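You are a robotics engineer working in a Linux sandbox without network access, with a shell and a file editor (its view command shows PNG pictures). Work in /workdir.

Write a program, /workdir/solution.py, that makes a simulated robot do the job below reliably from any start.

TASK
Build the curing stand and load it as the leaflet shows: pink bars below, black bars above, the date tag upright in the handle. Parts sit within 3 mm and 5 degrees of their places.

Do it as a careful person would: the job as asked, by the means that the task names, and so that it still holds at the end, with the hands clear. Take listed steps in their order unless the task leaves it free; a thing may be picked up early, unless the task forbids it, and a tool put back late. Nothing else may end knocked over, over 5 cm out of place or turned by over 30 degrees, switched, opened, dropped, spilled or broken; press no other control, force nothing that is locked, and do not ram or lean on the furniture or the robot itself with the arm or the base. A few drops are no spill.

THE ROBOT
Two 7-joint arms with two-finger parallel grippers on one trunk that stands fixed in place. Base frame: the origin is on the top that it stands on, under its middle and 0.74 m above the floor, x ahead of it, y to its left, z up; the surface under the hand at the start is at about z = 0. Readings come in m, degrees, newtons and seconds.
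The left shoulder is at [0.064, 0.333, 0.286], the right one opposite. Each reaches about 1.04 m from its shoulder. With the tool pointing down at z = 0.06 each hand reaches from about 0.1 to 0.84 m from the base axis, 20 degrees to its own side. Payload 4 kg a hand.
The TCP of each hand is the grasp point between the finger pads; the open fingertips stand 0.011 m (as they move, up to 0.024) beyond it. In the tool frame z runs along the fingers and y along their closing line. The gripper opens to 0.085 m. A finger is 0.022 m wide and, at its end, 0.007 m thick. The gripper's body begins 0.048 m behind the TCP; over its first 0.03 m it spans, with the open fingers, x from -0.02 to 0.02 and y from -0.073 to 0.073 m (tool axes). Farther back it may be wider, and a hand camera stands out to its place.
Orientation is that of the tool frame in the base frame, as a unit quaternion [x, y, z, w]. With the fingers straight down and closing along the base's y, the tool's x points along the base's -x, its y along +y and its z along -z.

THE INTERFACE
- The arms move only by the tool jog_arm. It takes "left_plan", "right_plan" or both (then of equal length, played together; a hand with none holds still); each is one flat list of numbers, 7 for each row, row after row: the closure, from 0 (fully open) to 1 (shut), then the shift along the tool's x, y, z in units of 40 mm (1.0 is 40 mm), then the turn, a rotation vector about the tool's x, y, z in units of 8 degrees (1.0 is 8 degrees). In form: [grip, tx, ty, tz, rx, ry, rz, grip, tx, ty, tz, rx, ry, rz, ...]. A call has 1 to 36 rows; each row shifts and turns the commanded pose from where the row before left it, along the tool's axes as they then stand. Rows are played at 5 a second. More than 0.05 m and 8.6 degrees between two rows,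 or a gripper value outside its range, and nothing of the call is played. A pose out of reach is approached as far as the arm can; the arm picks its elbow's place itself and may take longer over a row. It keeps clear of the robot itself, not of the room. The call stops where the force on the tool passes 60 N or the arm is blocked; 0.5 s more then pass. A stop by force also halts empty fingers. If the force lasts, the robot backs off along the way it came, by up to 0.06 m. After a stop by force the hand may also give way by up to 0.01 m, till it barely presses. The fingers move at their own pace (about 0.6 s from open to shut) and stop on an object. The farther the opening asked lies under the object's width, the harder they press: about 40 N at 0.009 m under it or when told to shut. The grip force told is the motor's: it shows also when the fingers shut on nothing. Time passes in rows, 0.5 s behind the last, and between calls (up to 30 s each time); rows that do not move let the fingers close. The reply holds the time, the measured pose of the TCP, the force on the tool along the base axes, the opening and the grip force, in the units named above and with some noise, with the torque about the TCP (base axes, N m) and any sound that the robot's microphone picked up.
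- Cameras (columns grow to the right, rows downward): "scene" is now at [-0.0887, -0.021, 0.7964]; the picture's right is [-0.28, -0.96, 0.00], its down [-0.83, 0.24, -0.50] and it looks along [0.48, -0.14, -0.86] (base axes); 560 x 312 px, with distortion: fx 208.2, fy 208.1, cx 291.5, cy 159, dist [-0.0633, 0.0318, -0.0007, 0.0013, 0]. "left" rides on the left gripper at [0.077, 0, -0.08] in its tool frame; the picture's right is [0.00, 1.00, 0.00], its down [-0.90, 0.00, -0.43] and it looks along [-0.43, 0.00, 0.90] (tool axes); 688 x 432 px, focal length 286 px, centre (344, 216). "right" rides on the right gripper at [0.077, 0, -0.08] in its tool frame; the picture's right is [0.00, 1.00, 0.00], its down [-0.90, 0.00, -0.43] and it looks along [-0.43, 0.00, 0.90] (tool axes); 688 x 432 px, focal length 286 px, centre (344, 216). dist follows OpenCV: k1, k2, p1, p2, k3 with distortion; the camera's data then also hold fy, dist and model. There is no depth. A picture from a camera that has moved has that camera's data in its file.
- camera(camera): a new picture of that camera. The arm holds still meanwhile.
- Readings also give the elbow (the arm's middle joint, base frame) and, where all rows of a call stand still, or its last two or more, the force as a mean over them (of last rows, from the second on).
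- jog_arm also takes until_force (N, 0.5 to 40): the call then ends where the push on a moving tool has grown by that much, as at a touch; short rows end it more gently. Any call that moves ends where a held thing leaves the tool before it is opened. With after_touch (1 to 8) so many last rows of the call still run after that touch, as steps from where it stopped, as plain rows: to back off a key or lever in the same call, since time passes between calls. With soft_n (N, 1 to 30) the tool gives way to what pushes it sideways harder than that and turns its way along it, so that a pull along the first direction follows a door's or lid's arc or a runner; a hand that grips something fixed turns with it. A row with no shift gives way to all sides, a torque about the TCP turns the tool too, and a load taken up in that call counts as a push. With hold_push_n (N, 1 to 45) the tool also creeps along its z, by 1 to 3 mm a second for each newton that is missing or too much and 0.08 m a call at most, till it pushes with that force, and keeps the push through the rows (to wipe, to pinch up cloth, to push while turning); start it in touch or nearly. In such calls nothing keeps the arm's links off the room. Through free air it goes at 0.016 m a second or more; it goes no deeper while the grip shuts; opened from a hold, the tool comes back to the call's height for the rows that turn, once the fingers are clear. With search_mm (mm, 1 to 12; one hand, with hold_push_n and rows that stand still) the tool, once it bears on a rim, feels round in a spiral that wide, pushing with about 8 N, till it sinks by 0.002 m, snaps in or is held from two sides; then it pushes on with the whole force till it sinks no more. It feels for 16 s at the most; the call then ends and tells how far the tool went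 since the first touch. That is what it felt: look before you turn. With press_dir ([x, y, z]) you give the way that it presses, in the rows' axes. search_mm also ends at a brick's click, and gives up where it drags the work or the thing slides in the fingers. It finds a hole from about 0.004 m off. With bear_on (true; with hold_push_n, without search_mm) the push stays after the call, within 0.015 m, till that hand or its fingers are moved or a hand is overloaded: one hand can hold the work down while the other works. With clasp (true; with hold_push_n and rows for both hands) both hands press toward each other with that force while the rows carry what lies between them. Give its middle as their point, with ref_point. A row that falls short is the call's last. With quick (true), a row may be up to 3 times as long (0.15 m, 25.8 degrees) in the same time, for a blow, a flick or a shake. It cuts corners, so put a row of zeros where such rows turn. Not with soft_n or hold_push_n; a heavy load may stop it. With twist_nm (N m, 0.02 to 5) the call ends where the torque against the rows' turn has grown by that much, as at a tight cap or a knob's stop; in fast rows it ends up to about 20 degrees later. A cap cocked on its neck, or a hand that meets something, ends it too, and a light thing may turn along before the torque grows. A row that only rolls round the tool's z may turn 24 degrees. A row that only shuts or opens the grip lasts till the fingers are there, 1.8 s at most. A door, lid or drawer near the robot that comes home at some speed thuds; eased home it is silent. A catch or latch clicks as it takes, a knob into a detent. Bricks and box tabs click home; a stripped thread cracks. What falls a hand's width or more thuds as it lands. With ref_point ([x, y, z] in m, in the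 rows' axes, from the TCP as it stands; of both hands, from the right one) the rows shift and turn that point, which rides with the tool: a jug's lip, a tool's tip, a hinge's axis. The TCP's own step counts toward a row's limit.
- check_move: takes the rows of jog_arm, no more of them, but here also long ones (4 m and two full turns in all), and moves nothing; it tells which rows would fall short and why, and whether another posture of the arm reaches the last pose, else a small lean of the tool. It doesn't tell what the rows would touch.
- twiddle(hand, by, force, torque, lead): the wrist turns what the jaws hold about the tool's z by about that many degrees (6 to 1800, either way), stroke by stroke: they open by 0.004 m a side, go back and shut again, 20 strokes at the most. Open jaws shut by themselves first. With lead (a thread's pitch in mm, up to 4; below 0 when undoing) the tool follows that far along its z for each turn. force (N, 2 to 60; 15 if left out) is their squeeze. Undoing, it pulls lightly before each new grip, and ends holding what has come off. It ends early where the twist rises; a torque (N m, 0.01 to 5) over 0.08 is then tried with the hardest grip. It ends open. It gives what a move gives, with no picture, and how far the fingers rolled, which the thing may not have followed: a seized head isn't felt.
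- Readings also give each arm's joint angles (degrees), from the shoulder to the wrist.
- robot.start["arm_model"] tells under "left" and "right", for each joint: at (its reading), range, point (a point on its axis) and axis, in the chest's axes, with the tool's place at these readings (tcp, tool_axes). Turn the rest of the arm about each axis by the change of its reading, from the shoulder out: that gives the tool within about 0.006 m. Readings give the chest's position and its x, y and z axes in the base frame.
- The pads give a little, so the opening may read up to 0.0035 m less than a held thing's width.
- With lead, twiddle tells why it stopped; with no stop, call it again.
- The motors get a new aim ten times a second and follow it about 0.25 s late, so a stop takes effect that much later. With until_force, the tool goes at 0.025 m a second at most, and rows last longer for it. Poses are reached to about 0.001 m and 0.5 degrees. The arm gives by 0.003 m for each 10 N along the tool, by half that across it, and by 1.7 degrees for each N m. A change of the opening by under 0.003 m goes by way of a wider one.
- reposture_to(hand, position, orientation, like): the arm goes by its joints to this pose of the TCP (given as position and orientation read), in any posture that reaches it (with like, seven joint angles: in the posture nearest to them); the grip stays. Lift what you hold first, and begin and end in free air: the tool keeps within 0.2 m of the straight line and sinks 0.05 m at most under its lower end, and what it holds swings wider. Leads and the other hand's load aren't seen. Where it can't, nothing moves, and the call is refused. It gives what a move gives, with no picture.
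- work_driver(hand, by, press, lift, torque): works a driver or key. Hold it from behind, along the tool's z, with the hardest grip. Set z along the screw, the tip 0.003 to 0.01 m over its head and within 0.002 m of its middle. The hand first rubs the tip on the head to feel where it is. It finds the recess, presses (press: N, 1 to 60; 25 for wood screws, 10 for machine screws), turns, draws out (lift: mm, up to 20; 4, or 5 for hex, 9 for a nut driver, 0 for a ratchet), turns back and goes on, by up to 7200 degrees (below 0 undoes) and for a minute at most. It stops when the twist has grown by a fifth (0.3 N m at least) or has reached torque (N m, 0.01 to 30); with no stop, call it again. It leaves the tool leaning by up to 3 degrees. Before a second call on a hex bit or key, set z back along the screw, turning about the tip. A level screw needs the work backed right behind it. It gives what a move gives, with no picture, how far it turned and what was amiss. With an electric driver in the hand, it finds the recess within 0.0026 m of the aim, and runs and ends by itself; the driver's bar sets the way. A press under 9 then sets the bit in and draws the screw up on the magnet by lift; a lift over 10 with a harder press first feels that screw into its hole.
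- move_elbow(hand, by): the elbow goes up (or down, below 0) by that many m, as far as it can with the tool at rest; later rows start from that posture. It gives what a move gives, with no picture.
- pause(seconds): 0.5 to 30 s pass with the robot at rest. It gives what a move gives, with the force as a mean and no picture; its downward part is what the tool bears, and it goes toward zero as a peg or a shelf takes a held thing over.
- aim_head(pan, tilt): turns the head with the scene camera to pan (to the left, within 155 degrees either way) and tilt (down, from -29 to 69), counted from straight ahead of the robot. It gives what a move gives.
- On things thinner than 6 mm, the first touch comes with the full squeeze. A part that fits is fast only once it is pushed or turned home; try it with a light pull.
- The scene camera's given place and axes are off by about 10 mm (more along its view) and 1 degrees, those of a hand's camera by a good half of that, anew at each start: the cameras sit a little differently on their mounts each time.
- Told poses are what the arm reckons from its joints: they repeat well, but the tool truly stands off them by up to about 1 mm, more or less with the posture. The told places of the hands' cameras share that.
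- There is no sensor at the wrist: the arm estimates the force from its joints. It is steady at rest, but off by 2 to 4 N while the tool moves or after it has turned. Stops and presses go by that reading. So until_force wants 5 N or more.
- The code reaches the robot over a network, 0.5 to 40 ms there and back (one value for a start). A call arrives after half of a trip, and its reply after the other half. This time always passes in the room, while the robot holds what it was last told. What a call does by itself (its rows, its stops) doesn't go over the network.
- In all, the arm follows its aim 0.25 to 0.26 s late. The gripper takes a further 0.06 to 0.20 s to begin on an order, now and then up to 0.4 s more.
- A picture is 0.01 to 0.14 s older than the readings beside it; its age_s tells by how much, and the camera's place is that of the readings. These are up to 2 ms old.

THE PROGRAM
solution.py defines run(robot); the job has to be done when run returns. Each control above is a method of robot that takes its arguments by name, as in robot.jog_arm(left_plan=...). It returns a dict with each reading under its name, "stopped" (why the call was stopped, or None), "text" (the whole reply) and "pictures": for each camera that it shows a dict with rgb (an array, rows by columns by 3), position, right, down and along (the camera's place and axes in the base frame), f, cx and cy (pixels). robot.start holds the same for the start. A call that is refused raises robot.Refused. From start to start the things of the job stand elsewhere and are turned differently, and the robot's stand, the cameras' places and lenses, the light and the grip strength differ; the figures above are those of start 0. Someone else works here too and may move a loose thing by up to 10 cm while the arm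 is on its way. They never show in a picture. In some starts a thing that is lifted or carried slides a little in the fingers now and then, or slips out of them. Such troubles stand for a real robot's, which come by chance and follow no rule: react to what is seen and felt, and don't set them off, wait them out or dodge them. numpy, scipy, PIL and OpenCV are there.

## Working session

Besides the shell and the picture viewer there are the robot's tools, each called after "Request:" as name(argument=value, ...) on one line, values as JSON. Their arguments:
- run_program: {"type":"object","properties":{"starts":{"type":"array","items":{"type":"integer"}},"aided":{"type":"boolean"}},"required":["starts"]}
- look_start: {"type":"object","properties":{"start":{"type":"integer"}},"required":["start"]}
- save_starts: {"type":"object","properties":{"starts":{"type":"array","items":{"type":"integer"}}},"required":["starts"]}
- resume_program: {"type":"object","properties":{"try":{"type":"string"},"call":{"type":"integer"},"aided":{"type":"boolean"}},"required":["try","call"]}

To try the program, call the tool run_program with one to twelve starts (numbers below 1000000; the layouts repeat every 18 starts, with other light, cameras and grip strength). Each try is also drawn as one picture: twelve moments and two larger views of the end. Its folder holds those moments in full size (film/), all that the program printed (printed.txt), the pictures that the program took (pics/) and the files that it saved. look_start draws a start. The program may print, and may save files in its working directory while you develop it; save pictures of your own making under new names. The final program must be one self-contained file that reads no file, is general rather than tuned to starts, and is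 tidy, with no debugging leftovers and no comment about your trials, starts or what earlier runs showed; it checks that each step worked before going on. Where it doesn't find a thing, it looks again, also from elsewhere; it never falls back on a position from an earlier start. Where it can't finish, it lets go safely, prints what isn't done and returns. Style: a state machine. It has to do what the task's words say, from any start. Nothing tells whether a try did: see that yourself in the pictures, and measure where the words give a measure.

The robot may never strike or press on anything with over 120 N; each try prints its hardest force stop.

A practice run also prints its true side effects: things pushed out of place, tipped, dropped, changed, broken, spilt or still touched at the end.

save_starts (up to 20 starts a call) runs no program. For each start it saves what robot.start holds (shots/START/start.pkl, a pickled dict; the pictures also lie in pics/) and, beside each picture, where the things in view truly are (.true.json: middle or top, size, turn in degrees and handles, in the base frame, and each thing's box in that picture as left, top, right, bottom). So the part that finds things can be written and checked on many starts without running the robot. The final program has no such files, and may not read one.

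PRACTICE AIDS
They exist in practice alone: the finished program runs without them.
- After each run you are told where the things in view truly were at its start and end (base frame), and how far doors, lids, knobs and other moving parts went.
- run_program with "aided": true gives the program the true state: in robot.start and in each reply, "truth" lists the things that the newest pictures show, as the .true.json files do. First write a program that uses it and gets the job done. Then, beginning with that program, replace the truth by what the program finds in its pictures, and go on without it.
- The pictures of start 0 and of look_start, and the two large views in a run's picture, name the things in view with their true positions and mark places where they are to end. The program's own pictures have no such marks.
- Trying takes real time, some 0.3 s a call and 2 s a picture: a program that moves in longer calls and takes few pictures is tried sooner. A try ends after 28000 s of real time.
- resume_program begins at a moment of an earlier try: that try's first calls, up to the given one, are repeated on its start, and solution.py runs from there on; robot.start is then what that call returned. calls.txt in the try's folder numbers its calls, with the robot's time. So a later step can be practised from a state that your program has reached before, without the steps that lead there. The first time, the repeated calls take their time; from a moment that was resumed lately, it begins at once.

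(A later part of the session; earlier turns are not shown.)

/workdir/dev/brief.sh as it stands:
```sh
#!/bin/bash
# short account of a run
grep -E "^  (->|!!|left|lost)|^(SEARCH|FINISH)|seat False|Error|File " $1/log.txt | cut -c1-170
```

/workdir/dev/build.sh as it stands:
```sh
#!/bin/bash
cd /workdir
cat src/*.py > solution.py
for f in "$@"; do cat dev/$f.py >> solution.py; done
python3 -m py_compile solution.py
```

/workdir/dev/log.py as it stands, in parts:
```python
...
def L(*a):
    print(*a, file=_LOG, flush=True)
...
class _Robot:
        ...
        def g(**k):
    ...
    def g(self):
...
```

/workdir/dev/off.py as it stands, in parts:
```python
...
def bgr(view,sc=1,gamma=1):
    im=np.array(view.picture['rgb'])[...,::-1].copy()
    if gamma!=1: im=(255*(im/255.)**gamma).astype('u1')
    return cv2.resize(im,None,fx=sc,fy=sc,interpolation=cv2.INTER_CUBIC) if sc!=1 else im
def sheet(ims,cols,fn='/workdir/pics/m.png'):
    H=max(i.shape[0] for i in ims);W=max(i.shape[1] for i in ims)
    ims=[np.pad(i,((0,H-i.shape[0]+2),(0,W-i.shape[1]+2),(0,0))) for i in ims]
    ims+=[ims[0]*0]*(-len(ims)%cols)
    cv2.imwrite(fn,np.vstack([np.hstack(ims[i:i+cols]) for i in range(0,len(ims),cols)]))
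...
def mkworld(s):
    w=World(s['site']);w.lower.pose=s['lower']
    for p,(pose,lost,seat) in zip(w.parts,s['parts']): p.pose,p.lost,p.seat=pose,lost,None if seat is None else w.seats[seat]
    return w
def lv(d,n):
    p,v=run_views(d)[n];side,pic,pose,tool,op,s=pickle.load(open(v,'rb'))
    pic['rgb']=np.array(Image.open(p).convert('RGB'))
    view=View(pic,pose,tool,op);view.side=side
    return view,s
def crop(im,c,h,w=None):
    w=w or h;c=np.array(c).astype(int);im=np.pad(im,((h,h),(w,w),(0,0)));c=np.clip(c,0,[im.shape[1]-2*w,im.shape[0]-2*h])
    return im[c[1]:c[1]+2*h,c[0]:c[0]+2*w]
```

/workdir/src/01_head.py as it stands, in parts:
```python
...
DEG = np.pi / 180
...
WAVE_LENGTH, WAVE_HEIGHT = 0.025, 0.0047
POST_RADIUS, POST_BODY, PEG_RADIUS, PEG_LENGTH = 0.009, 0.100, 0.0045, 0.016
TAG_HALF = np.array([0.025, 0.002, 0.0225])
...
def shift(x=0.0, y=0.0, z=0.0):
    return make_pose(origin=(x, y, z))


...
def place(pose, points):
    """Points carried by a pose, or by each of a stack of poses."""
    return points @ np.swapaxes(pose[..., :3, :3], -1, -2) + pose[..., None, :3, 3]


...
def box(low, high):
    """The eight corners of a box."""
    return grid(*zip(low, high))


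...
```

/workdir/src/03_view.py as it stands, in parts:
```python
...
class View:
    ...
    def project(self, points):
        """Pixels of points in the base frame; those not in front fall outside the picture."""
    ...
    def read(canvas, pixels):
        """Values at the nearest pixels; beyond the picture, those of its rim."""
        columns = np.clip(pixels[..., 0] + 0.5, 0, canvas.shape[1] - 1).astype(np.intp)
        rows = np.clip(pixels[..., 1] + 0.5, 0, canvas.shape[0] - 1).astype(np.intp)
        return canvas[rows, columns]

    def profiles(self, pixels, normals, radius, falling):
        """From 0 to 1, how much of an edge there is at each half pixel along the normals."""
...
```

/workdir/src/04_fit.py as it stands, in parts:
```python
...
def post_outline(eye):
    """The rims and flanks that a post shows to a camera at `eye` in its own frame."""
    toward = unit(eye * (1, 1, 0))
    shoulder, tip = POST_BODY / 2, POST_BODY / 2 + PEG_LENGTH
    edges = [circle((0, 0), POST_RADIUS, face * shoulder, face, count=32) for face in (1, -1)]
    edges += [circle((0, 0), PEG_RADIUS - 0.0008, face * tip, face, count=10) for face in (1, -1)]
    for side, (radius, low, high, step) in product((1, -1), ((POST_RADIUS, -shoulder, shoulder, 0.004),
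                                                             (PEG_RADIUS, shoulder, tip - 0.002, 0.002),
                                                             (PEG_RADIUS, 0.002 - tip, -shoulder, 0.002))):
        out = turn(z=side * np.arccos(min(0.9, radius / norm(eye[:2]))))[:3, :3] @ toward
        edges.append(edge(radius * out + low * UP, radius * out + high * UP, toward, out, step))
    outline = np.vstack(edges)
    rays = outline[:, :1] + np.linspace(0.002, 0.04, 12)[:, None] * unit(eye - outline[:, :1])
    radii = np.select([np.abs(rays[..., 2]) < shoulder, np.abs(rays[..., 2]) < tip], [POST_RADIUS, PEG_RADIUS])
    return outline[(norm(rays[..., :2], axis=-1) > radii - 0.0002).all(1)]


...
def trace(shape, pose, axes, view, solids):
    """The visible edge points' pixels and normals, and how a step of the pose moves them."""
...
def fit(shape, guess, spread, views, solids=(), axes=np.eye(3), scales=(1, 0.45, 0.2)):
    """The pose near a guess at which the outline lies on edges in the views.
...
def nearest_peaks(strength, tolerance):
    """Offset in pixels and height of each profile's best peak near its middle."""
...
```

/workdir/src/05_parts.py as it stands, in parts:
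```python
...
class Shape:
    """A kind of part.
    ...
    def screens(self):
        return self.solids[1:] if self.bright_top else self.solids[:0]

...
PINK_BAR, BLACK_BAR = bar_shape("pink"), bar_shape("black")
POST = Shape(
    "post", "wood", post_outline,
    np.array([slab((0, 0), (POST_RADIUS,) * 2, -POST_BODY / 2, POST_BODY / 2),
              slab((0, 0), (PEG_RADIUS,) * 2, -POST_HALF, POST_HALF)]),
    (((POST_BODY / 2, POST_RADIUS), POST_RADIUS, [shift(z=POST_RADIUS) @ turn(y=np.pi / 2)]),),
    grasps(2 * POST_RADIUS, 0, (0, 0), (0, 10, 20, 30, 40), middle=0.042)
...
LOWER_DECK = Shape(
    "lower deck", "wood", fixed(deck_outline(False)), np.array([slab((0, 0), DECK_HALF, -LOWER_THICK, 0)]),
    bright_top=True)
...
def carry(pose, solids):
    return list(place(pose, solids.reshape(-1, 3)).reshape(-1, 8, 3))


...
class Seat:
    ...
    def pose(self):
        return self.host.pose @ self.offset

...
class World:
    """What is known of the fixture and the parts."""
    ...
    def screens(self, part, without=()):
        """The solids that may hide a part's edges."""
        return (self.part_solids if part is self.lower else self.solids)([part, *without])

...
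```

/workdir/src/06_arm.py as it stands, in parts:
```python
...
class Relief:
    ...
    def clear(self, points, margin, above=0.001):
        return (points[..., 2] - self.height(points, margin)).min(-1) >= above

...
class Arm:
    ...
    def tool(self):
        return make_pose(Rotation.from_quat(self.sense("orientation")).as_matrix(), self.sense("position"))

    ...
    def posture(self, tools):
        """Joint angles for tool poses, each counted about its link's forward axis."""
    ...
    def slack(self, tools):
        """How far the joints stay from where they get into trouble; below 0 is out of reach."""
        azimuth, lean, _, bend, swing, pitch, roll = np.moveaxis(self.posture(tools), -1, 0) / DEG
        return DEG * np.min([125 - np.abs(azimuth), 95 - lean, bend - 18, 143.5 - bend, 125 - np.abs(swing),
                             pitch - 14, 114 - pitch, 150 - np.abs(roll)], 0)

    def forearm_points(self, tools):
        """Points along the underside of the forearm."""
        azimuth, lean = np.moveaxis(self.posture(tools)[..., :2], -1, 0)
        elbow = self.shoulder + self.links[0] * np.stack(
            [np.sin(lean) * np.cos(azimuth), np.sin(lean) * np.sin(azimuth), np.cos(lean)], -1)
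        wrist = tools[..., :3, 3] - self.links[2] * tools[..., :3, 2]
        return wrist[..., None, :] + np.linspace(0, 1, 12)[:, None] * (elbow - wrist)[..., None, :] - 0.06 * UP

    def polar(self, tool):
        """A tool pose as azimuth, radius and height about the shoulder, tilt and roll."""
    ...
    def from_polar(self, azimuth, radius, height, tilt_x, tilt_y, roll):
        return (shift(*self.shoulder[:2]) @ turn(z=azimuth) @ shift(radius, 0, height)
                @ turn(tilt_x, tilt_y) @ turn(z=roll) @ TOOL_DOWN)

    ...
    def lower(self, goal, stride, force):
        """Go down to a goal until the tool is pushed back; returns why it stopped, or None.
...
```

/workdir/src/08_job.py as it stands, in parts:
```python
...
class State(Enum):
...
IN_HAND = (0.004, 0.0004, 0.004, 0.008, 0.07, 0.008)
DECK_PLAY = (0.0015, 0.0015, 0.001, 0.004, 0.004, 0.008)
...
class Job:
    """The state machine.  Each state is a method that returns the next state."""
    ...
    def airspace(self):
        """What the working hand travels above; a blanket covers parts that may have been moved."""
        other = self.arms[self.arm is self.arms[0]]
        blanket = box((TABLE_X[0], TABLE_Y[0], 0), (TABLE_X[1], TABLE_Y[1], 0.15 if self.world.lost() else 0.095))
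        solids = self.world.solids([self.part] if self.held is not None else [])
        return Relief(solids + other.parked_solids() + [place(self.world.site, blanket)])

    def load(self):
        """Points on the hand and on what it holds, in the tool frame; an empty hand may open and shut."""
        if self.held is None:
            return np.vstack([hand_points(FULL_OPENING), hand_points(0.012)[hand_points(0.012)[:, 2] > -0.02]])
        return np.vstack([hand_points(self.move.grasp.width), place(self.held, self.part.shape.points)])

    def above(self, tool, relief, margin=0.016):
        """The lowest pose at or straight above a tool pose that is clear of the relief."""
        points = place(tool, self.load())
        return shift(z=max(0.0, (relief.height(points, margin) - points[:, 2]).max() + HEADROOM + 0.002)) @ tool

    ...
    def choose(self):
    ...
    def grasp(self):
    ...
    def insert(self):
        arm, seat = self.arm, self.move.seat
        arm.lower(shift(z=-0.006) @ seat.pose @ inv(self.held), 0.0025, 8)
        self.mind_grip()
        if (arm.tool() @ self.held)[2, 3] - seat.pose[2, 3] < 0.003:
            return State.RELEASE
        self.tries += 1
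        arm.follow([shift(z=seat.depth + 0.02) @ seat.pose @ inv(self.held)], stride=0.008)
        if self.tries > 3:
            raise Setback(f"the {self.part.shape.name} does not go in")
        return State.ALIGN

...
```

View /workdir/pics/m.png

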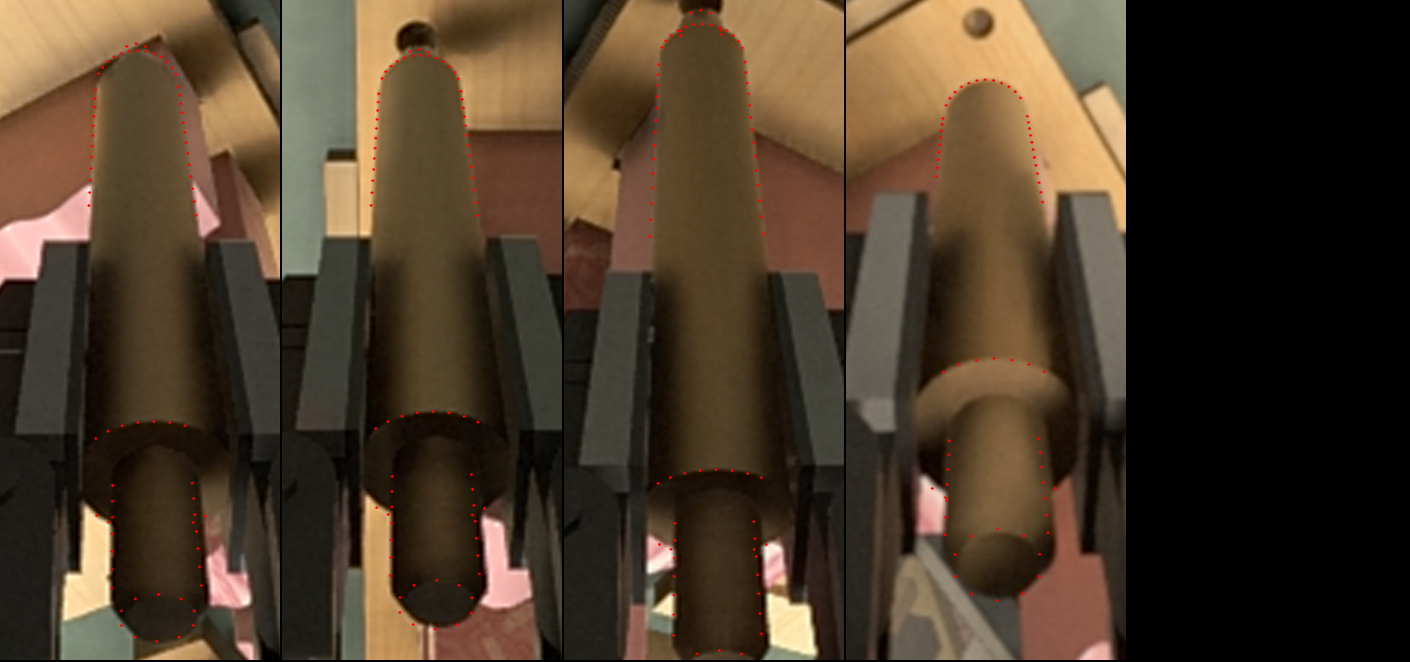

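```bash
cd /workdir && cat > dev/t_x.py <<'EOF'
exec(open('/workdir/dev/off.py').read())
def offs(outl,pose,v,solids,bright=False):
    sh=Shape('x','wood',lambda e:outl,np.array([box((0,0,0),(1e-3,1e-3,1e-3))]),bright_top=bright)
    px,n,sl=trace(sh,pose,np.eye(3),v,solids)
    if len(px)<3: return np.zeros(0),np.zeros(0)
    st=v.profiles(px,n,5,bright);o,h=nearest_peaks(st,1.5)
    return (o/norm(sl[:,:3],axis=1))[h>0.6]*1000,h
for n in (153,172,176,178,197,216):
    v,s=lv('015',n);w=mkworld(s);p=w.parts[s['part']]
    f=fit(POST,v.tool@s['held'],IN_HAND,[v],w.screens(p),v.tool[:3,:3])
    O=post_outline(place(inv(f.pose),v.pose[None,:3,3])[0]);r=norm(O[:,0,:2],axis=1);z=O[:,0,2];fl=np.abs(O[:,1,2])<0.1
    D=LOWER_DECK.outline(0);g=fit(LOWER_DECK,w.lower.pose,DECK_PLAY,[v],w.screens(w.lower,[p])+carry(f.pose,POST.solids))
    hole=(np.abs(np.abs(D[:,0,0])-0.043)<0.006)&(np.abs(np.abs(D[:,0,1])-0.135)<0.006)
    pock=(np.abs(D[:,0,0])<0.04)&(np.abs(D[:,0,1])<0.12)
    m=lambda o:'%.2f(%d)'%(np.mean(o[0]) if len(o[0]) else np.nan,len(o[0]))
    so=w.screens(w.lower,[p])+carry(f.pose,POST.solids)
    print(n,'peg',m(offs(O[fl&(r<0.005)&(z>0)],f.pose,v,[])),'body',m(offs(O[fl&(r>0.005)],f.pose,v,[])),'tip',m(offs(O[~fl&(r<0.005)&(z>0)],f.pose,v,[])),'hole',m(offs(D[hole],g.pose,v,so,True)))
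for n in (50,52,70,73,132,134):
    v,s=lv('015',n);w=mkworld(s);p=w.parts[s['part']]
    f=fit(PINK_BAR,v.tool@s['held'],IN_HAND,[v],w.screens(p),v.tool[:3,:3])
    so=w.screens(w.lower,[p])+carry(f.pose,PINK_BAR.solids);g=fit(LOWER_DECK,w.lower.pose,DECK_PLAY,[v],so)
    print(n,'hole',m(offs(D[hole],g.pose,v,so,True)),'pocket x',m(offs(D[pock&(np.abs(D[:,2,0])>0.5)],g.pose,v,so,True)),'y',m(offs(D[pock&(np.abs(D[:,2,1])>0.5)],g.pose,v,so,True)),'rim',m(offs(D[~pock&~hole],g.pose,v,so,True)))
v,s=lv('015',172);a=crop(bgr(v,8,0.7),v.project(place(v.tool,np.array([[0,0,-0.018]]))[0])*8,300,250)
v,s=lv('015',197);b=crop(bgr(v,8,0.7),v.project(place(v.tool,np.array([[0.018,0,0.105]]))[0])*8,300,250)
v,s=lv('015',204);w=mkworld(s);c=crop(bgr(v,8,1),v.project(place(w.seats[7].pose if 0 else w.parts[s['part']].pose,np.array([[0,0,0.058]]))[0])*8,300,250)
sheet([a,b,c],3)
EOF
python3 dev/t_x.py
```

```text
153 peg 0.34(14) body -0.11(25) tip -0.02(8) hole -0.02(23)
172 peg 0.26(13) body -0.03(25) tip -0.07(10) hole 0.23(23)
176 peg 0.19(14) body -0.06(25) tip -0.04(8) hole 0.16(26)
178 peg 0.19(13) body -0.18(25) tip -0.04(7) hole 0.22(22)
197 peg 0.40(14) body -0.24(28) tip -0.12(9) hole 0.03(22)
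216 peg 0.22(14) body -0.24(19) tip -0.14(9) hole -0.04(14)
50 hole -0.01(56) pocket x 0.19(32) y 0.12(98) rim 0.03(47)
52 hole -0.12(32) pocket x 0.14(33) y 0.15(83) rim 0.06(27)
70 hole 0.08(42) pocket x -0.11(19) y 0.15(77) rim 0.10(39)
73 hole -0.03(42) pocket x -0.04(22) y 0.18(72) rim -0.00(32)
132 hole -0.13(32) pocket x -0.89(19) y -0.03(45) rim 0.05(32)
134 hole -0.18(28) pocket x -0.48(24) y 0.03(36) rim 0.03(20)
```

View /workdir/pics/m.png

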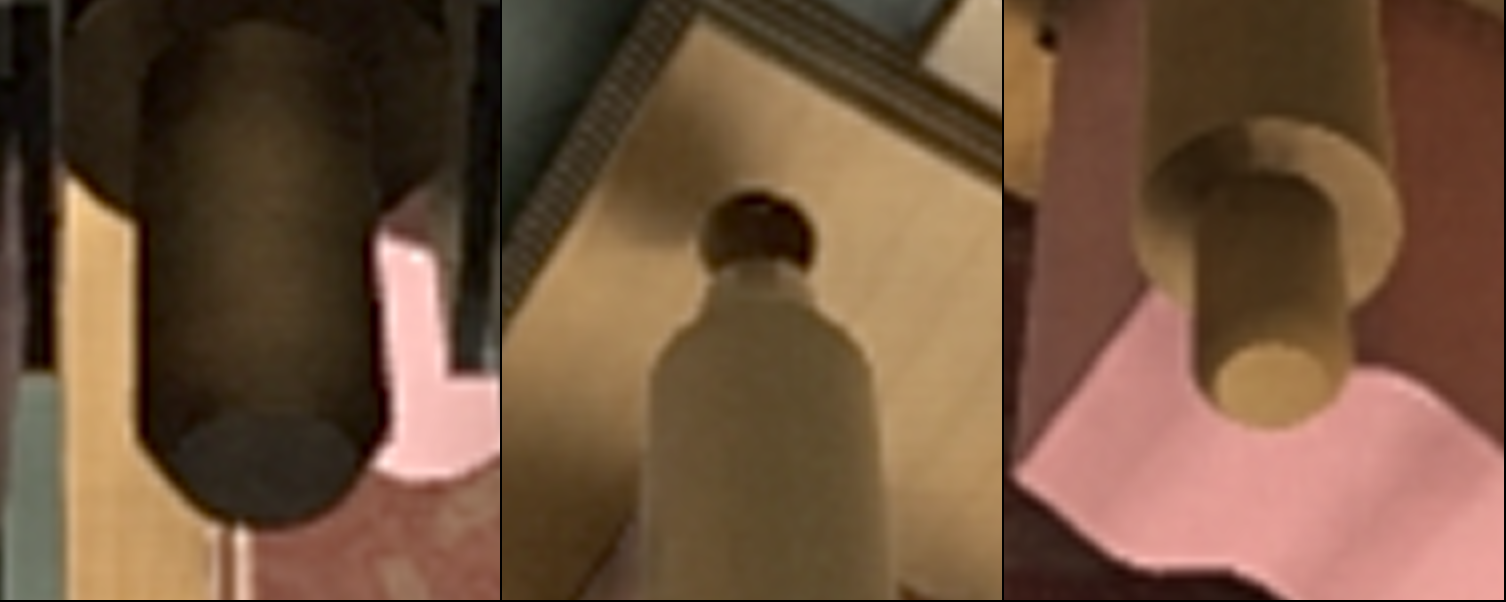

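```bash
cd /workdir && sed -i 's/0.009, 0.100, 0.0045, 0.016/0.009, 0.100, 0.0048, 0.016/' src/01_head.py && sed -i 's/PEG_RADIUS - 0.0008/PEG_RADIUS - 0.0012/' src/04_fit.py && sed -i 's/0.0025, 8)/0.0025, 14)/' src/08_job.py && cat > dev/mkresume.sh <<'EOF'
#!/bin/bash
# usage: mkresume.sh RUN CALL [hook]; builds a solution that restores the state saved at a CHOOSE
cd /workdir
cat > dev/resume.py <<EOT

def run(robot):
    _JOB[0] = job = Job(_Robot(robot))
    s = pickle.load(open('/workdir/runs/$1/s%03d.pkl' % $2, 'rb')); _N[0] = $2
    w = job.world = World(s['site']); w.lower.pose = s['lower']
    for p, (pose, lost, seat) in zip(w.parts, s['parts']): p.pose, p.lost, p.seat = pose, lost, None if seat is None else w.seats[seat]
    for a, m, aim, c in zip(job.arms, s['mounts'], s['aims'], s['closures']):
        a.mount, a.aim, a.closure = m, aim, c
        a.picture = dict(f=286., cx=344., cy=216., rgb=np.zeros((432, 688, 3), 'u1'))
    job.arm = job.arms[s['arm']]
    try: (globals().get('scenario') or (lambda j: j.run(State.CHOOSE)))(job)
    except Exception:
        L(traceback.format_exc()); raise
EOT
dev/build.sh log resume $3
EOF
chmod +x dev/mkresume.sh; dev/mkresume.sh 015_start0 204
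```

```text
(no output)
```

Request:
resume_program(try="015_start0", call=204)

```text
start 0: the program ran to its end; ended at 585 s after 95 calls; force stops 0; side effects: cs bar5 is still touched; picture: runs/016_start0/film.png
truly, at the start (base frame, m): upper deck middle [0.232, -0.13, 0.035], turned -90.0 degrees; post middle [0.272, 0.085, 0.077], turned -90.0 degrees; post middle [0.272, 0.15, 0.077], turned -90.0 degrees; post middle [0.272, -0.345, 0.077], turned -90.0 degrees; post middle [0.272, -0.41, 0.077], turned -90.0 degrees; rose soap middle [0.356, 0.377, 0.042], turned -85.0 degrees; rose soap middle [0.111, -0.183, 0.042], turned 64.0 degrees; rose soap middle [0.334, 0.206, 0.051], turned 42.0 degrees; rose soap middle [0.505, -0.6, 0.014], turned 40.0 degrees; charcoal soap middle [0.193, -0.504, 0.051], turned -36.0 degrees; charcoal soap middle [0.424, 0.219, 0.051], turned 164.0 degrees; charcoal soap middle [0.348, -0.338, 0.051], turned -130.0 degrees; charcoal soap middle [0.226, 0.227, 0.051], turned -5.0 degrees; date tag middle [0.199, -0.377, 0.036], turned -90.0 degrees; leaflet middle [0.582, -0.13, 0.133], turned -90.0 degrees; lower deck middle [0.392, -0.13, 0.021], turned -90.0 degrees
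truly, at the end (base frame, m): upper deck middle [0.393, -0.131, 0.159], turned -90.0 degrees; post middle [0.349, 0.005, 0.083], turned 30.0 degrees; post middle [0.435, 0.005, 0.083], turned -150.0 degrees; post middle [0.349, -0.265, 0.083], turned -150.0 degrees; post middle [0.435, -0.265, 0.083], turned -132.0 degrees; rose soap middle [0.393, -0.174, 0.069], turned 0.0 degrees; rose soap middle [0.391, -0.226, 0.069], turned -180.0 degrees; rose soap middle [0.393, -0.035, 0.069], turned 0.0 degrees; rose soap middle [0.393, -0.085, 0.069], turned 180.0 degrees; charcoal soap middle [0.193, -0.504, 0.051], turned -36.0 degrees; charcoal soap middle [0.272, -0.696, 0.296], turned -60.0 degrees; charcoal soap middle [0.348, -0.338, 0.051], turned -130.0 degrees; charcoal soap middle [0.394, -0.085, 0.181], turned 0.0 degrees; date tag middle [0.2, -0.378, 0.036], turned -90.0 degrees; slat middle [0.097, -0.915, 0.009], turned -92.0 degrees; washcloth middle [0.256, -1.004, 0.02], its own corners [[0.263, -1.007, 0.003], [0.31, -1.108, 0.003], [0.157, -0.981, 0.003], [0.3, -0.862, 0.004]], 32% lying open
grasp: the fingers met something on their way to the upper deck
carry: the right arm finds no way
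not in place: 3 x black bar, 1 x date tag
```

```bash
cd /workdir && dev/brief.sh runs/016_start0; awk '/-> upper/{f=1} f' runs/016_start0/log.txt | cut -c1-210 | grep -vE "fit (post|pink|date)" | head -120
```

```text
  -> post 8 left cost 0.3 lean 10 width 18 depth 16 from [ 272.21 -345.44   77.22] to [ 349.53 -265.59   83.23] cpu 0.3
  left [ 0.4   0.15  0.09  0.34 -0.08  0.07]
  -> upper deck 0 left cost 0.0 lean 0 width 14 depth 16 from [ 232.73 -130.15   21.72] to [ 392.76 -130.28  145.56] cpu 0.2
  !! Setback('the fingers met something on their way to the upper deck')
SEARCH (#234)
  lost [] cpu 2.5
  -> upper deck 0 left cost 0.4 lean 15 width 14 depth 16 from [ 239.58 -157.6    21.45] to [ 392.76 -130.28  145.56] cpu 0.2
  left [ 0.51 -0.84  0.49 -0.11 -0.09 -0.01]
  -> black bar 13 right cost 0.0 lean 0 width 28 depth 6 from [226.45 227.34  49.65] to [393.02 -85.51 181.67] cpu 1.4
  left [ 0.43  0.72 -1.    0.06 -0.12  0.01]
  -> black bar 10 right cost 0.0 lean 0 width 28 depth 6 from [425.34 219.32  50.22] to [ 393.42 -175.8   181.54] cpu 1.0
  !! Setback('the right arm finds no way')
FINISH (#296)
  -> upper deck 0 left cost 0.0 lean 0 width 14 depth 16 from [ 232.73 -130.15   21.72] to [ 392.76 -130.28  145.56] cpu 0.2
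APPROACH (#225)
   #226 434s jog_arm l rows=15  p=[ 231.7 -130.3  136.3] F=[-2. -6. -4.] w=84.7 g=0 J=[ 49  39 -33  91  25  57  90]
   #227 look left
      fit upper deck s=0.73 n=482 d [-0.18 -0.02  0.37 -0.09 -0.31  0.1 ] sig [0.14 0.14 0.22 0.1  0.28 0.08] at [ 232.55 -130.17   22.09]
GRASP (#227)
   #228 436s jog_arm l rows=5  p=[ 231.8 -130.4  136.4] F=[-2. -6. -3.] w=84.7 g=0 J=[ 49  39 -33  91  25  57  90]
   #229 438s jog_arm l rows=3  p=[ 231.8 -130.4  136.4] F=[-2. -6. -3.] w=36.1 g=0 J=[ 49  39 -33  91  25  57  90]
   #230 439s jog_arm l rows=5  p=[ 231.4 -129.8   93.3] F=[-1. -6. -2.] w=36.1 g=0 J=[ 50  43 -31  94  27  51  88]
   #231 441s jog_arm l rows=9 {'until_force': 12} p=[ 233.5 -131.8   83.4] F=[0. 0. 2.] w=36.3 g=0 J=[ 50  43 -31  95  28  49  87] STOP stopped in row 5 (left hand): the force on the tool changed by as much as 
  !! Setback('the fingers met something on their way to the upper deck')
RECOVER (#231)
   #232 443s jog_arm l rows=7  p=[ 233.1 -131.6  190.4] F=[ 0.  1. -0.] w=36.1 g=0 J=[ 48  35 -36  87  22  65  92]
   #233 445s move_elbow l rows=0 {'by': 0.2} p=[ 233.3 -131.5  190.5] F=[-1.  0. -0.] w=36.1 g=0 J=[ 62  31 -11  87   6  62 105]
      text ['left hand out of reach, approached as far as the arm can: row 1']
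   #234 446s jog_arm l rows=3  p=[ 233.2 -131.5  190.5] F=[-1.  0. -0.] w=85.1 g=0 J=[ 62  31 -11  87   6  62 105]
CHOOSE (#234)
SEARCH (#234)
   #235 454s jog_arm l rows=34  p=[266.6 693.1 333.4] F=[1. 6. 4.] w=85.1 g=0 J=[-17  22  63  86 -19  84  20]
   #236 455s jog_arm l rows=3  p=[269.9 694.1 329.5] F=[-0.  6.  5.] w=85.1 g=0 J=[-17  22  63  86 -20  84  20]
   #237 457s move_elbow l rows=0 {'by': 0.2} p=[269.9 694.2 329.8] F=[0. 8. 5.] w=85.1 g=0 J=[-40  16  27  85  -7  80   7]
      text ['left hand out of reach, approached as far as the arm can: row 1']
   #238 459s jog_arm r rows=7  p=[ 333.9 -650.6  360.2] F=[ 1.  1. -1.] w=85.1 g=0 J=[-38  15  16  80  -4  86   9]
   #239 look right
   #240 461s jog_arm r rows=10  p=[ 463.5 -510.7  359.9] F=[-1.  1.  0.] w=85.1 g=0 J=[-23  18   2  76   0  87  25]
   #241 look right
   #242 465s jog_arm r rows=16  p=[ 373.3 -430.3  359.8] F=[1. 0. 0.] w=85.1 g=0 J=[-27   2 -10  94   0  83 107]
   #243 look right
   #244 469s jog_arm r rows=16  p=[ 273.8 -331.   359.6] F=[ 1.  1. -1.] w=85.1 g=0 J=[-30 -14 -21 108  -5  86  10]
   #245 look right
  lost [] cpu 2.5
CHOOSE (#245)
  -> upper deck 0 left cost 0.4 lean 15 width 14 depth 16 from [ 239.58 -157.6    21.45] to [ 392.76 -130.28  145.56] cpu 0.2
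APPROACH (#245)
   #246 475s jog_arm r rows=14  p=[ 270.8 -694.4  329.7] F=[-0.  1.  1.] w=85.1 g=0 J=[-58  15   3  84  -1  80   1]
   #247 482s jog_arm l rows=34  p=[ 237.3 -156.5  135.2] F=[0. 8. 5.] w=85.1 g=0 J=[ 78  36  -2  91  20  52 -91]
   #248 483s jog_arm l rows=3  p=[ 235.1 -157.9  138.7] F=[ 0. 10.  5.] w=85.1 g=0 J=[ 77  36  -2  91  20  52 -91]
   #249 look left
      fit upper deck s=0.71 n=447 d [ 0.14 -0.5   0.9  -0.21 -0.29  0.  ] sig [0.15 0.17 0.25 0.13 0.32 0.1 ] at [ 239.72 -158.1    22.35]
GRASP (#249)
   #250 485s jog_arm l rows=5  p=[ 235.  -158.9  138.2] F=[ 1. 10.  5.] w=85.1 g=0 J=[ 78  36  -2  91  20  52 -91]
   #251 486s jog_arm l rows=3  p=[ 234.9 -158.9  138.2] F=[1. 9. 5.] w=36.3 g=0 J=[ 78  36  -2  91  20  52 -91]
   #252 488s jog_arm l rows=5  p=[ 234.4 -158.2   95.5] F=[ 2. 10.  5.] w=36.3 g=0 J=[ 79  40   0  94  21  46 -94]
   #253 491s jog_arm l rows=10 {'until_force': 12} p=[ 234.1 -158.5   54.8] F=[-1. -2.  1.] w=36.3 g=0 J=[ 79  43   1  96  22  40 -96]
   #254 492s jog_arm l rows=3  p=[ 234.1 -158.2   54.9] F=[-1. -0.  2.] w=14.1 g=40 J=[ 80  44   1  96  22  40 -96]
   #255 494s jog_arm l rows=6  p=[ 234.4 -158.6   84.7] F=[-0. -2. -6.] w=14.1 g=40 J=[ 79  40   0  94  21  44 -94]
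CARRY (#255)
   #256 497s jog_arm l rows=13  p=[ 387.2 -130.2  218.3] F=[-0. -1. -2.] w=14.1 g=40 J=[ 61  33  -1  79  16  61 -69]
ALIGN (#256)
   #257 look left
      fit upper deck s=0.57 n=354 d [ 0.05  0.23  1.08  0.16 -0.54  0.03] sig [0.12 0.13 0.14 0.07 0.23 0.07] at [ 392.73 -130.5   185.27]
      fit lower deck s=0.00 n=0 d [0. 0. 0. 0. 0. 0.] sig [1000.  1000.  1000.    57.3   57.3   57.3] at [ 392.86 -130.19   33.56]
   #258 499s jog_arm l rows=5  p=[ 386.6 -129.8  206.2] F=[ 0. -2. -3.] w=14.1 g=40 J=[ 62  34   0  81  16  59 -70]
   #259 look left
      fit upper deck s=0.58 n=353 d [ 0.01  0.07 -0.01  0.02  0.05  0.01] sig [0.12 0.12 0.15 0.07 0.24 0.07] at [ 392.4  -130.17  173.23]
      fit lower deck s=0.00 n=0 d [0. 0. 0. 0. 0. 0.] sig [1000.  1000.  1000.    57.3   57.3   57.3] at [ 392.86 -130.19   33.56]
   #260 500s jog_arm l rows=3  p=[ 386.8 -129.9  199.6] F=[-1. -1. -3.] w=14.1 g=39 J=[ 62  34   0  81  16  58 -70]
INSERT (#260)
   #261 503s jog_arm l rows=12 {'until_force': 14} p=[ 387.4 -130.7  179. ] F=[0. 1. 8.] w=14.1 g=39 J=[ 62  36   0  83  17  55 -71]
  left [ 0.51 -0.84  0.49 -0.11 -0.09 -0.01]
RELEASE (#261)
   #262 505s jog_arm l rows=3  p=[ 387.5 -130.5  179. ] F=[0. 0. 0.] w=22.4 g=0 J=[ 62  36   0  83  17  55 -71]
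   #263 507s jog_arm l rows=7  p=[ 386.9 -129.9  212.4] F=[ 0. -1. -1.] w=22.4 g=0 J=[ 62  34   0  80  16  60 -70]
CHECK (#263)
   #264 508s jog_arm l rows=6  p=[ 387.3 -129.9  228.7] F=[ 0.  1. -0.] w=22.4 g=0 J=[ 61  33  -1  78  15  63 -68]
   #265 510s jog_arm l rows=3  p=[ 387.3 -129.9  228.7] F=[ 0.  1. -0.] w=85.1 g=0 J=[ 61  33  -1  78  15  63 -68]
   #266 look left
      fit lower deck s=0.00 n=0 d [0. 0. 0. 0. 0. 0.] sig [1000.  1000.  1000.    57.3   57.3   57.3] at [ 392.86 -130.19   33.56]
      fit upper deck s=0.65 n=408 d [ 0.38 -0.26  0.66 -0.11  0.04  0.03] sig [0.15 0.14 0.19 0.09 0.3  0.09] at [ 393.14 -130.54  146.21]
  seat True lost False
CHOOSE (#266)
  -> black bar 13 right cost 0.0 lean 0 width 28 depth 6 from [226.45 227.34  49.65] to [393.02 -85.51 181.67] cpu 1.4
APPROACH (#266)
   #267 518s jog_arm l rows=31  p=[268.6 693.7 327.2] F=[ 0. -2. -1.] w=85.1 g=0 J=[-40  16  27  86  -7  81   7]
   #268 520s jog_arm l rows=3  p=[269.7 694.8 330.2] F=[ 0. -4. -1.] w=85.1 g=0 J=[-41  16  27  85  -7  81   8]
   #269 527s jog_arm r rows=35  p=[228.5 225.7 135.3] F=[-1.  1.  0.] w=85.1 g=0 J=[ 61  47 -24  71  19  65 -92]
   #270 look right
      fit black bar s=0.75 n=103 d [-0.91 -0.19 -0.02 -0.05 -0.3   0.3 ] sig [0.56 0.3  0.75 0.46 0.67 0.44] at [225.55 227.15  49.63]
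GRASP (#270)
   #271 529s jog_arm r rows=5  p=[227.3 226.1 135.5] F=[-2.  1. -0.] w=85.1 g=0 J=[ 61  47 -24  71  20  65 -92]
   #272 531s jog_arm r rows=3  p=[227.3 226.1 135.5] F=[-1.  1. -0.] w=50.4 g=0 J=[ 61  47 -24  71  20  65 -92]
   #273 532s jog_arm r rows=3  p=[227.2 226.2 119.6] F=[-0.  1.  2.] w=50.4 g=0 J=[ 61  48 -24  72  20  63 -92]
   #274 534s jog_arm r rows=9 {'until_force': 12} p=[225.1 226.7  84.8] F=[ 1.  2. -1.] w=50.4 g=0 J=[ 61  51 -24  73  22  60 -93]
   #275 536s jog_arm r rows=3  p=[225.2 226.7  85.1] F=[ 1.  2. -1.] w=27.9 g=39 J=[ 61  51 -24  73  22  60 -93]
   #276 537s jog_arm r rows=6  p=[224.9 226.8 114.7] F=[-1.  2. -2.] w=27.9 g=40 J=[ 61  49 -24  72  20  63 -93]
CARRY (#276)
   #277 542s jog_arm r rows=19  p=[394.8 -86.7 247.2] F=[ 0.  0. -3.] w=27.9 g=40 J=[ 19  20 -23  96   8  66 -44]
ALIGN (#277)
   #278 look right
      fit black bar s=0.80 n=63 d [-0.47  0.16  0.77  0.23  0.11  0.08] sig [0.52 0.21 0.49 0.3  0.42 0.33] at [394.29 -86.8  211.93]
      fit upper deck s=0.74 n=383 d [-0.12 -0.21 -0.06  0.06 -0.01 -0.01] sig [0.16 0.16 0.23 0.1  0.18 0.09] at [ 393.01 -130.75  146.16]
   #279 543s jog_arm r rows=5  p=[394.9 -86.9 234.4] F=[ 1.  0. -5.] w=27.9 g=40 J=[ 18  21 -25  97  10  64 -45]
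   #280 look right
      fit black bar s=0.79 n=62 d [ 0.02  0.01 -0.    0.11  0.    0.  ] sig [0.5  0.22 0.47 0.29 0.41 0.33] at [394.42 -87.17 199.13]
      fit upper deck s=0.71 n=375 d [-0.2  -0.13 -0.37  0.05  0.02  0.01] sig [0.16 0.16 0.21 0.09 0.17 0.09] at [ 392.82 -130.89  145.79]
   #281 545s jog_arm r rows=3  p=[393.  -85.2 228.2] F=[ 1. -2. -5.] w=27.9 g=39 J=[ 18  21 -25  98  10  63 -46]
INSERT (#281)
   #282 547s jog_arm r rows=9 {'until_force': 14} p=[393.6 -84.9 215.6] F=[-3.  1. 11.] w=27.9 g=39 J=[ 18  22 -24 100  10  61 -46]
  left [ 0.43  0.72 -1.    0.06 -0.12  0.01]
RELEASE (#282)
   #283 549s jog_arm r rows=3  p=[393.5 -84.9 215.7] F=[-1.  2.  1.] w=36.3 g=0 J=[ 18  22 -24 100  10  61 -46]
   #284 551s jog_arm r rows=7  p=[393.1 -85.2 250.5] F=[0. 2. 3.] w=36.1 g=0 J=[ 18  20 -25  96   9  67 -45]
CHECK (#284)
   #285 553s jog_arm r rows=6  p=[394.3 -86.7 264.5] F=[-2.  2.  1.] w=36.3 g=0 J=[ 18  19 -25  94   8  69 -44]
   #286 554s jog_arm r rows=3  p=[394.3 -86.6 264.5] F=[-2.  2.  2.] w=85.1 g=0 J=[ 18  19 -25  94   8  69 -44]
   #287 look right
      fit upper deck s=0.75 n=410 d [ 0.52  0.11  0.29 -0.01  0.   -0.03] sig [0.16 0.16 0.26 0.11 0.18 0.09] at [ 393.33 -130.78  146.07]
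      fit black bar s=0.79 n=94 d [-0.68  0.6  -0.61  0.02  0.14  0.09] sig [0.66 0.33 1.06 0.47 0.79 0.47] at [392.57 -85.2  180.99]
  seat True lost False
CHOOSE (#287)
  -> black bar 10 right cost 0.0 lean 0 width 28 depth 6 from [425.34 219.32  50.22] to [ 393.42 -175.8   181.54] cpu 1.0
APPROACH (#287)
   #288 562s jog_arm r rows=30  p=[427.  218.3 136.1] F=[-0.  0.  0.] w=85.1 g=0 J=[ 42  64 -49  46  43  83  90]
   #289 564s move_elbow r rows=0 {'by': 0.2} p=[426.9 218.5 136.5] F=[ 1.  0. -2.] w=85.1 g=0 J=[ 50  58 -18  46  16  77 101]
      text ['right hand out of reach, approached as far as the arm can: row 1']
   #290 look right
      fit black bar s=0.71 n=103 d [-0.01 -0.2  -0.72 -0.02  0.82 -0.18] sig [0.45 0.37 0.81 0.56 0.47 0.51] at [425.32 219.13  49.51]
GRASP (#290)
   #291 566s jog_arm r rows=5  p=[427.  218.4 136.3] F=[ 1.  0. -2.] w=85.1 g=0 J=[ 50  58 -18  46  16  78 101]
   #292 567s jog_arm r rows=3  p=[428.1 218.2 136.2] F=[ 1.  1. -1.] w=50.4 g=0 J=[ 50  58 -18  46  16  78 102]
```

```bash
cd /workdir && tail -12 runs/016_start0/log.txt | cut -c1-170; cat >> dev/off.py <<'EOF'
def fake_job(s,start=0):
    st=pickle.load(open(f'/workdir/shots/{start%18}/start.pkl','rb'))
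    j=Job(NS(start=st,Refused=KeyError));j.world=mkworld(s)
    for a,m,aim,c in zip(j.arms,s['mounts'],s['aims'],s['closures']):
        a.mount,a.aim,a.closure=m,aim,c;a.picture=dict(f=286.,cx=344.,cy=216.,rgb=np.zeros((432,688,3),'u1'))
    j.arm=j.arms[s['arm']];return j
def state(d,n): return pickle.load(open(glob.glob('/workdir/runs/'+d+'*')[0]+'/s%03d.pkl'%n,'rb'))
EOF
cat > dev/t_x.py <<'EOF'
exec(open('/workdir/dev/off.py').read())
j=fake_job(state('016',287));print(j.choose());m=j.move;a=j.arm
j.held=inv(m.grasp.tool);rel=j.airspace()
s=j.above(m.start@m.grasp.tool,rel);e=j.above(shift(z=0.031)@m.seat.pose@m.grasp.tool,rel)
print(a.polar(s),a.polar(e),a.posture(s)/DEG,a.posture(e)/DEG)
f,l=a.polar(s),a.polar(e)
for h in (0.0,0.25,0.3,0.36):
  for t in np.linspace(0,1,7):
    k=f+t*(l-f);k[2]=max(k[2],h);P=a.from_polar(*k)
    print(h,k,a.slack(P)/DEG,rel.clear(place(P,j.load()),0.016,0.015),rel.clear(a.forearm_points(P),0.05))
EOF
python3 dev/t_x.py
```

```text
   #293 568s jog_arm r rows=3  p=[427.4 218.2 120.6] F=[-1.  1. -2.] w=50.4 g=0 J=[ 50  59 -18  47  16  76 101]
   #294 571s jog_arm r rows=9 {'until_force': 12} p=[426.  219.1  83.4] F=[-0.  2.  3.] w=50.4 g=0 J=[ 50  61 -18  49  16  72 101]
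   #295 572s jog_arm r rows=3  p=[426.1 219.2  83.7] F=[-0.  2.  3.] w=27.9 g=40 J=[ 50  61 -18  49  16  71 101]
   #296 574s jog_arm r rows=6  p=[425.7 218.9 114.1] F=[ 0.  0. -0.] w=27.9 g=40 J=[ 50  60 -18  47  16  75 101]
CARRY (#296)
  !! Setback('the right arm finds no way')
RECOVER (#296)
FINISH (#296)
   #297 582s jog_arm r rows=36  p=[ 270.5 -694.8  329.4] F=[2. 2. 2.] w=27.9 g=40 J=[-30  18  42  86 -12  82  12]
   #298 583s jog_arm r rows=2  p=[ 270.7 -694.7  329.2] F=[2. 1. 2.] w=27.9 g=40 J=[-30  18  42  86 -12  82  12]
   #299 585s move_elbow r rows=0 {'by': 0.2} p=[ 270.7 -694.7  329.5] F=[2. 1. 1.] w=27.9 g=40 J=[-46  15  19  85  -5  80   5]
      text ['right hand out of reach, approached as far as the arm can: row 1']
State.APPROACH
[ 0.98  0.66  0.19 -0.   -0.01  1.89] [ 0.43  0.37  0.25  0.   -0.   -0.43] [  56.49   54.67    0.     41.04   -0.23   83.75 -108.12] [ 24.76  11.8    0.   104.86   0.05  63.33  24.63]
0.0 [ 0.98  0.66  0.19 -0.   -0.01  1.89] 23.037650849716343 True True
0.0 [ 0.89  0.61  0.2  -0.   -0.01  1.5 ] 37.58089175943083 True True
0.0 [ 0.8   0.56  0.21 -0.   -0.01  1.12] 42.585494257744145 False True
0.0 [ 0.71  0.51  0.22 -0.   -0.    0.73] 46.184965372203706 False True
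0.0 [ 0.62  0.46  0.23 -0.   -0.    0.34] 48.68475826123033 False True
0.0 [ 0.52  0.42  0.24 -0.   -0.   -0.04] 45.81921523547332 False True
0.0 [ 0.43  0.37  0.25  0.   -0.   -0.43] 38.64064378023903 True True
0.25 [ 0.98  0.66  0.25 -0.   -0.01  1.89] 11.841770962271479 True True
0.25 [ 0.89  0.61  0.25 -0.   -0.01  1.5 ] 29.320923130022848 True True
0.25 [ 0.8   0.56  0.25 -0.   -0.01  1.12] 35.9976532141353 True True
0.25 [ 0.71  0.51  0.25 -0.   -0.    0.73] 41.024345680961105 True True
0.25 [ 0.62  0.46  0.25 -0.   -0.    0.34] 44.94403884423767 False True
0.25 [ 0.52  0.42  0.25 -0.   -0.   -0.04] 47.30487922410222 False True
0.25 [ 0.43  0.37  0.25  0.   -0.   -0.43] 39.00148795186185 True True
0.3 [ 0.98  0.66  0.3  -0.   -0.01  1.89] -6.5960872845918175 True True
0.3 [ 0.89  0.61  0.3  -0.   -0.01  1.5 ] 20.25361129993209 True True
0.3 [ 0.8   0.56  0.3  -0.   -0.01  1.12] 27.60637140066825 True True
0.3 [ 0.71  0.51  0.3  -0.   -0.    0.73] 32.72136505428659 True True
0.3 [ 0.62  0.46  0.3  -0.   -0.    0.34] 36.487042006529606 False True
0.3 [ 0.52  0.42  0.3  -0.   -0.   -0.04] 39.20613796071788 False True
0.3 [ 0.43  0.37  0.3   0.   -0.   -0.43] 40.97995340242083 True True
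0.36 [ 0.98  0.66  0.36 -0.   -0.01  1.89] -18.0 True True
0.36 [ 0.89  0.61  0.36 -0.   -0.01  1.5 ] 6.209522963839348 True True
0.36 [ 0.8   0.56  0.36 -0.   -0.01  1.12] 16.302487154053082 True True
0.36 [ 0.71  0.51  0.36 -0.   -0.    0.73] 22.070082377941944 True True
0.36 [ 0.62  0.46  0.36 -0.   -0.    0.34] 25.963678341883735 True True
0.36 [ 0.52  0.42  0.36 -0.   -0.   -0.04] 28.57885879259962 True True
0.36 [ 0.43  0.37  0.36  0.   -0.   -0.43] 30.128155316599006 True True
```

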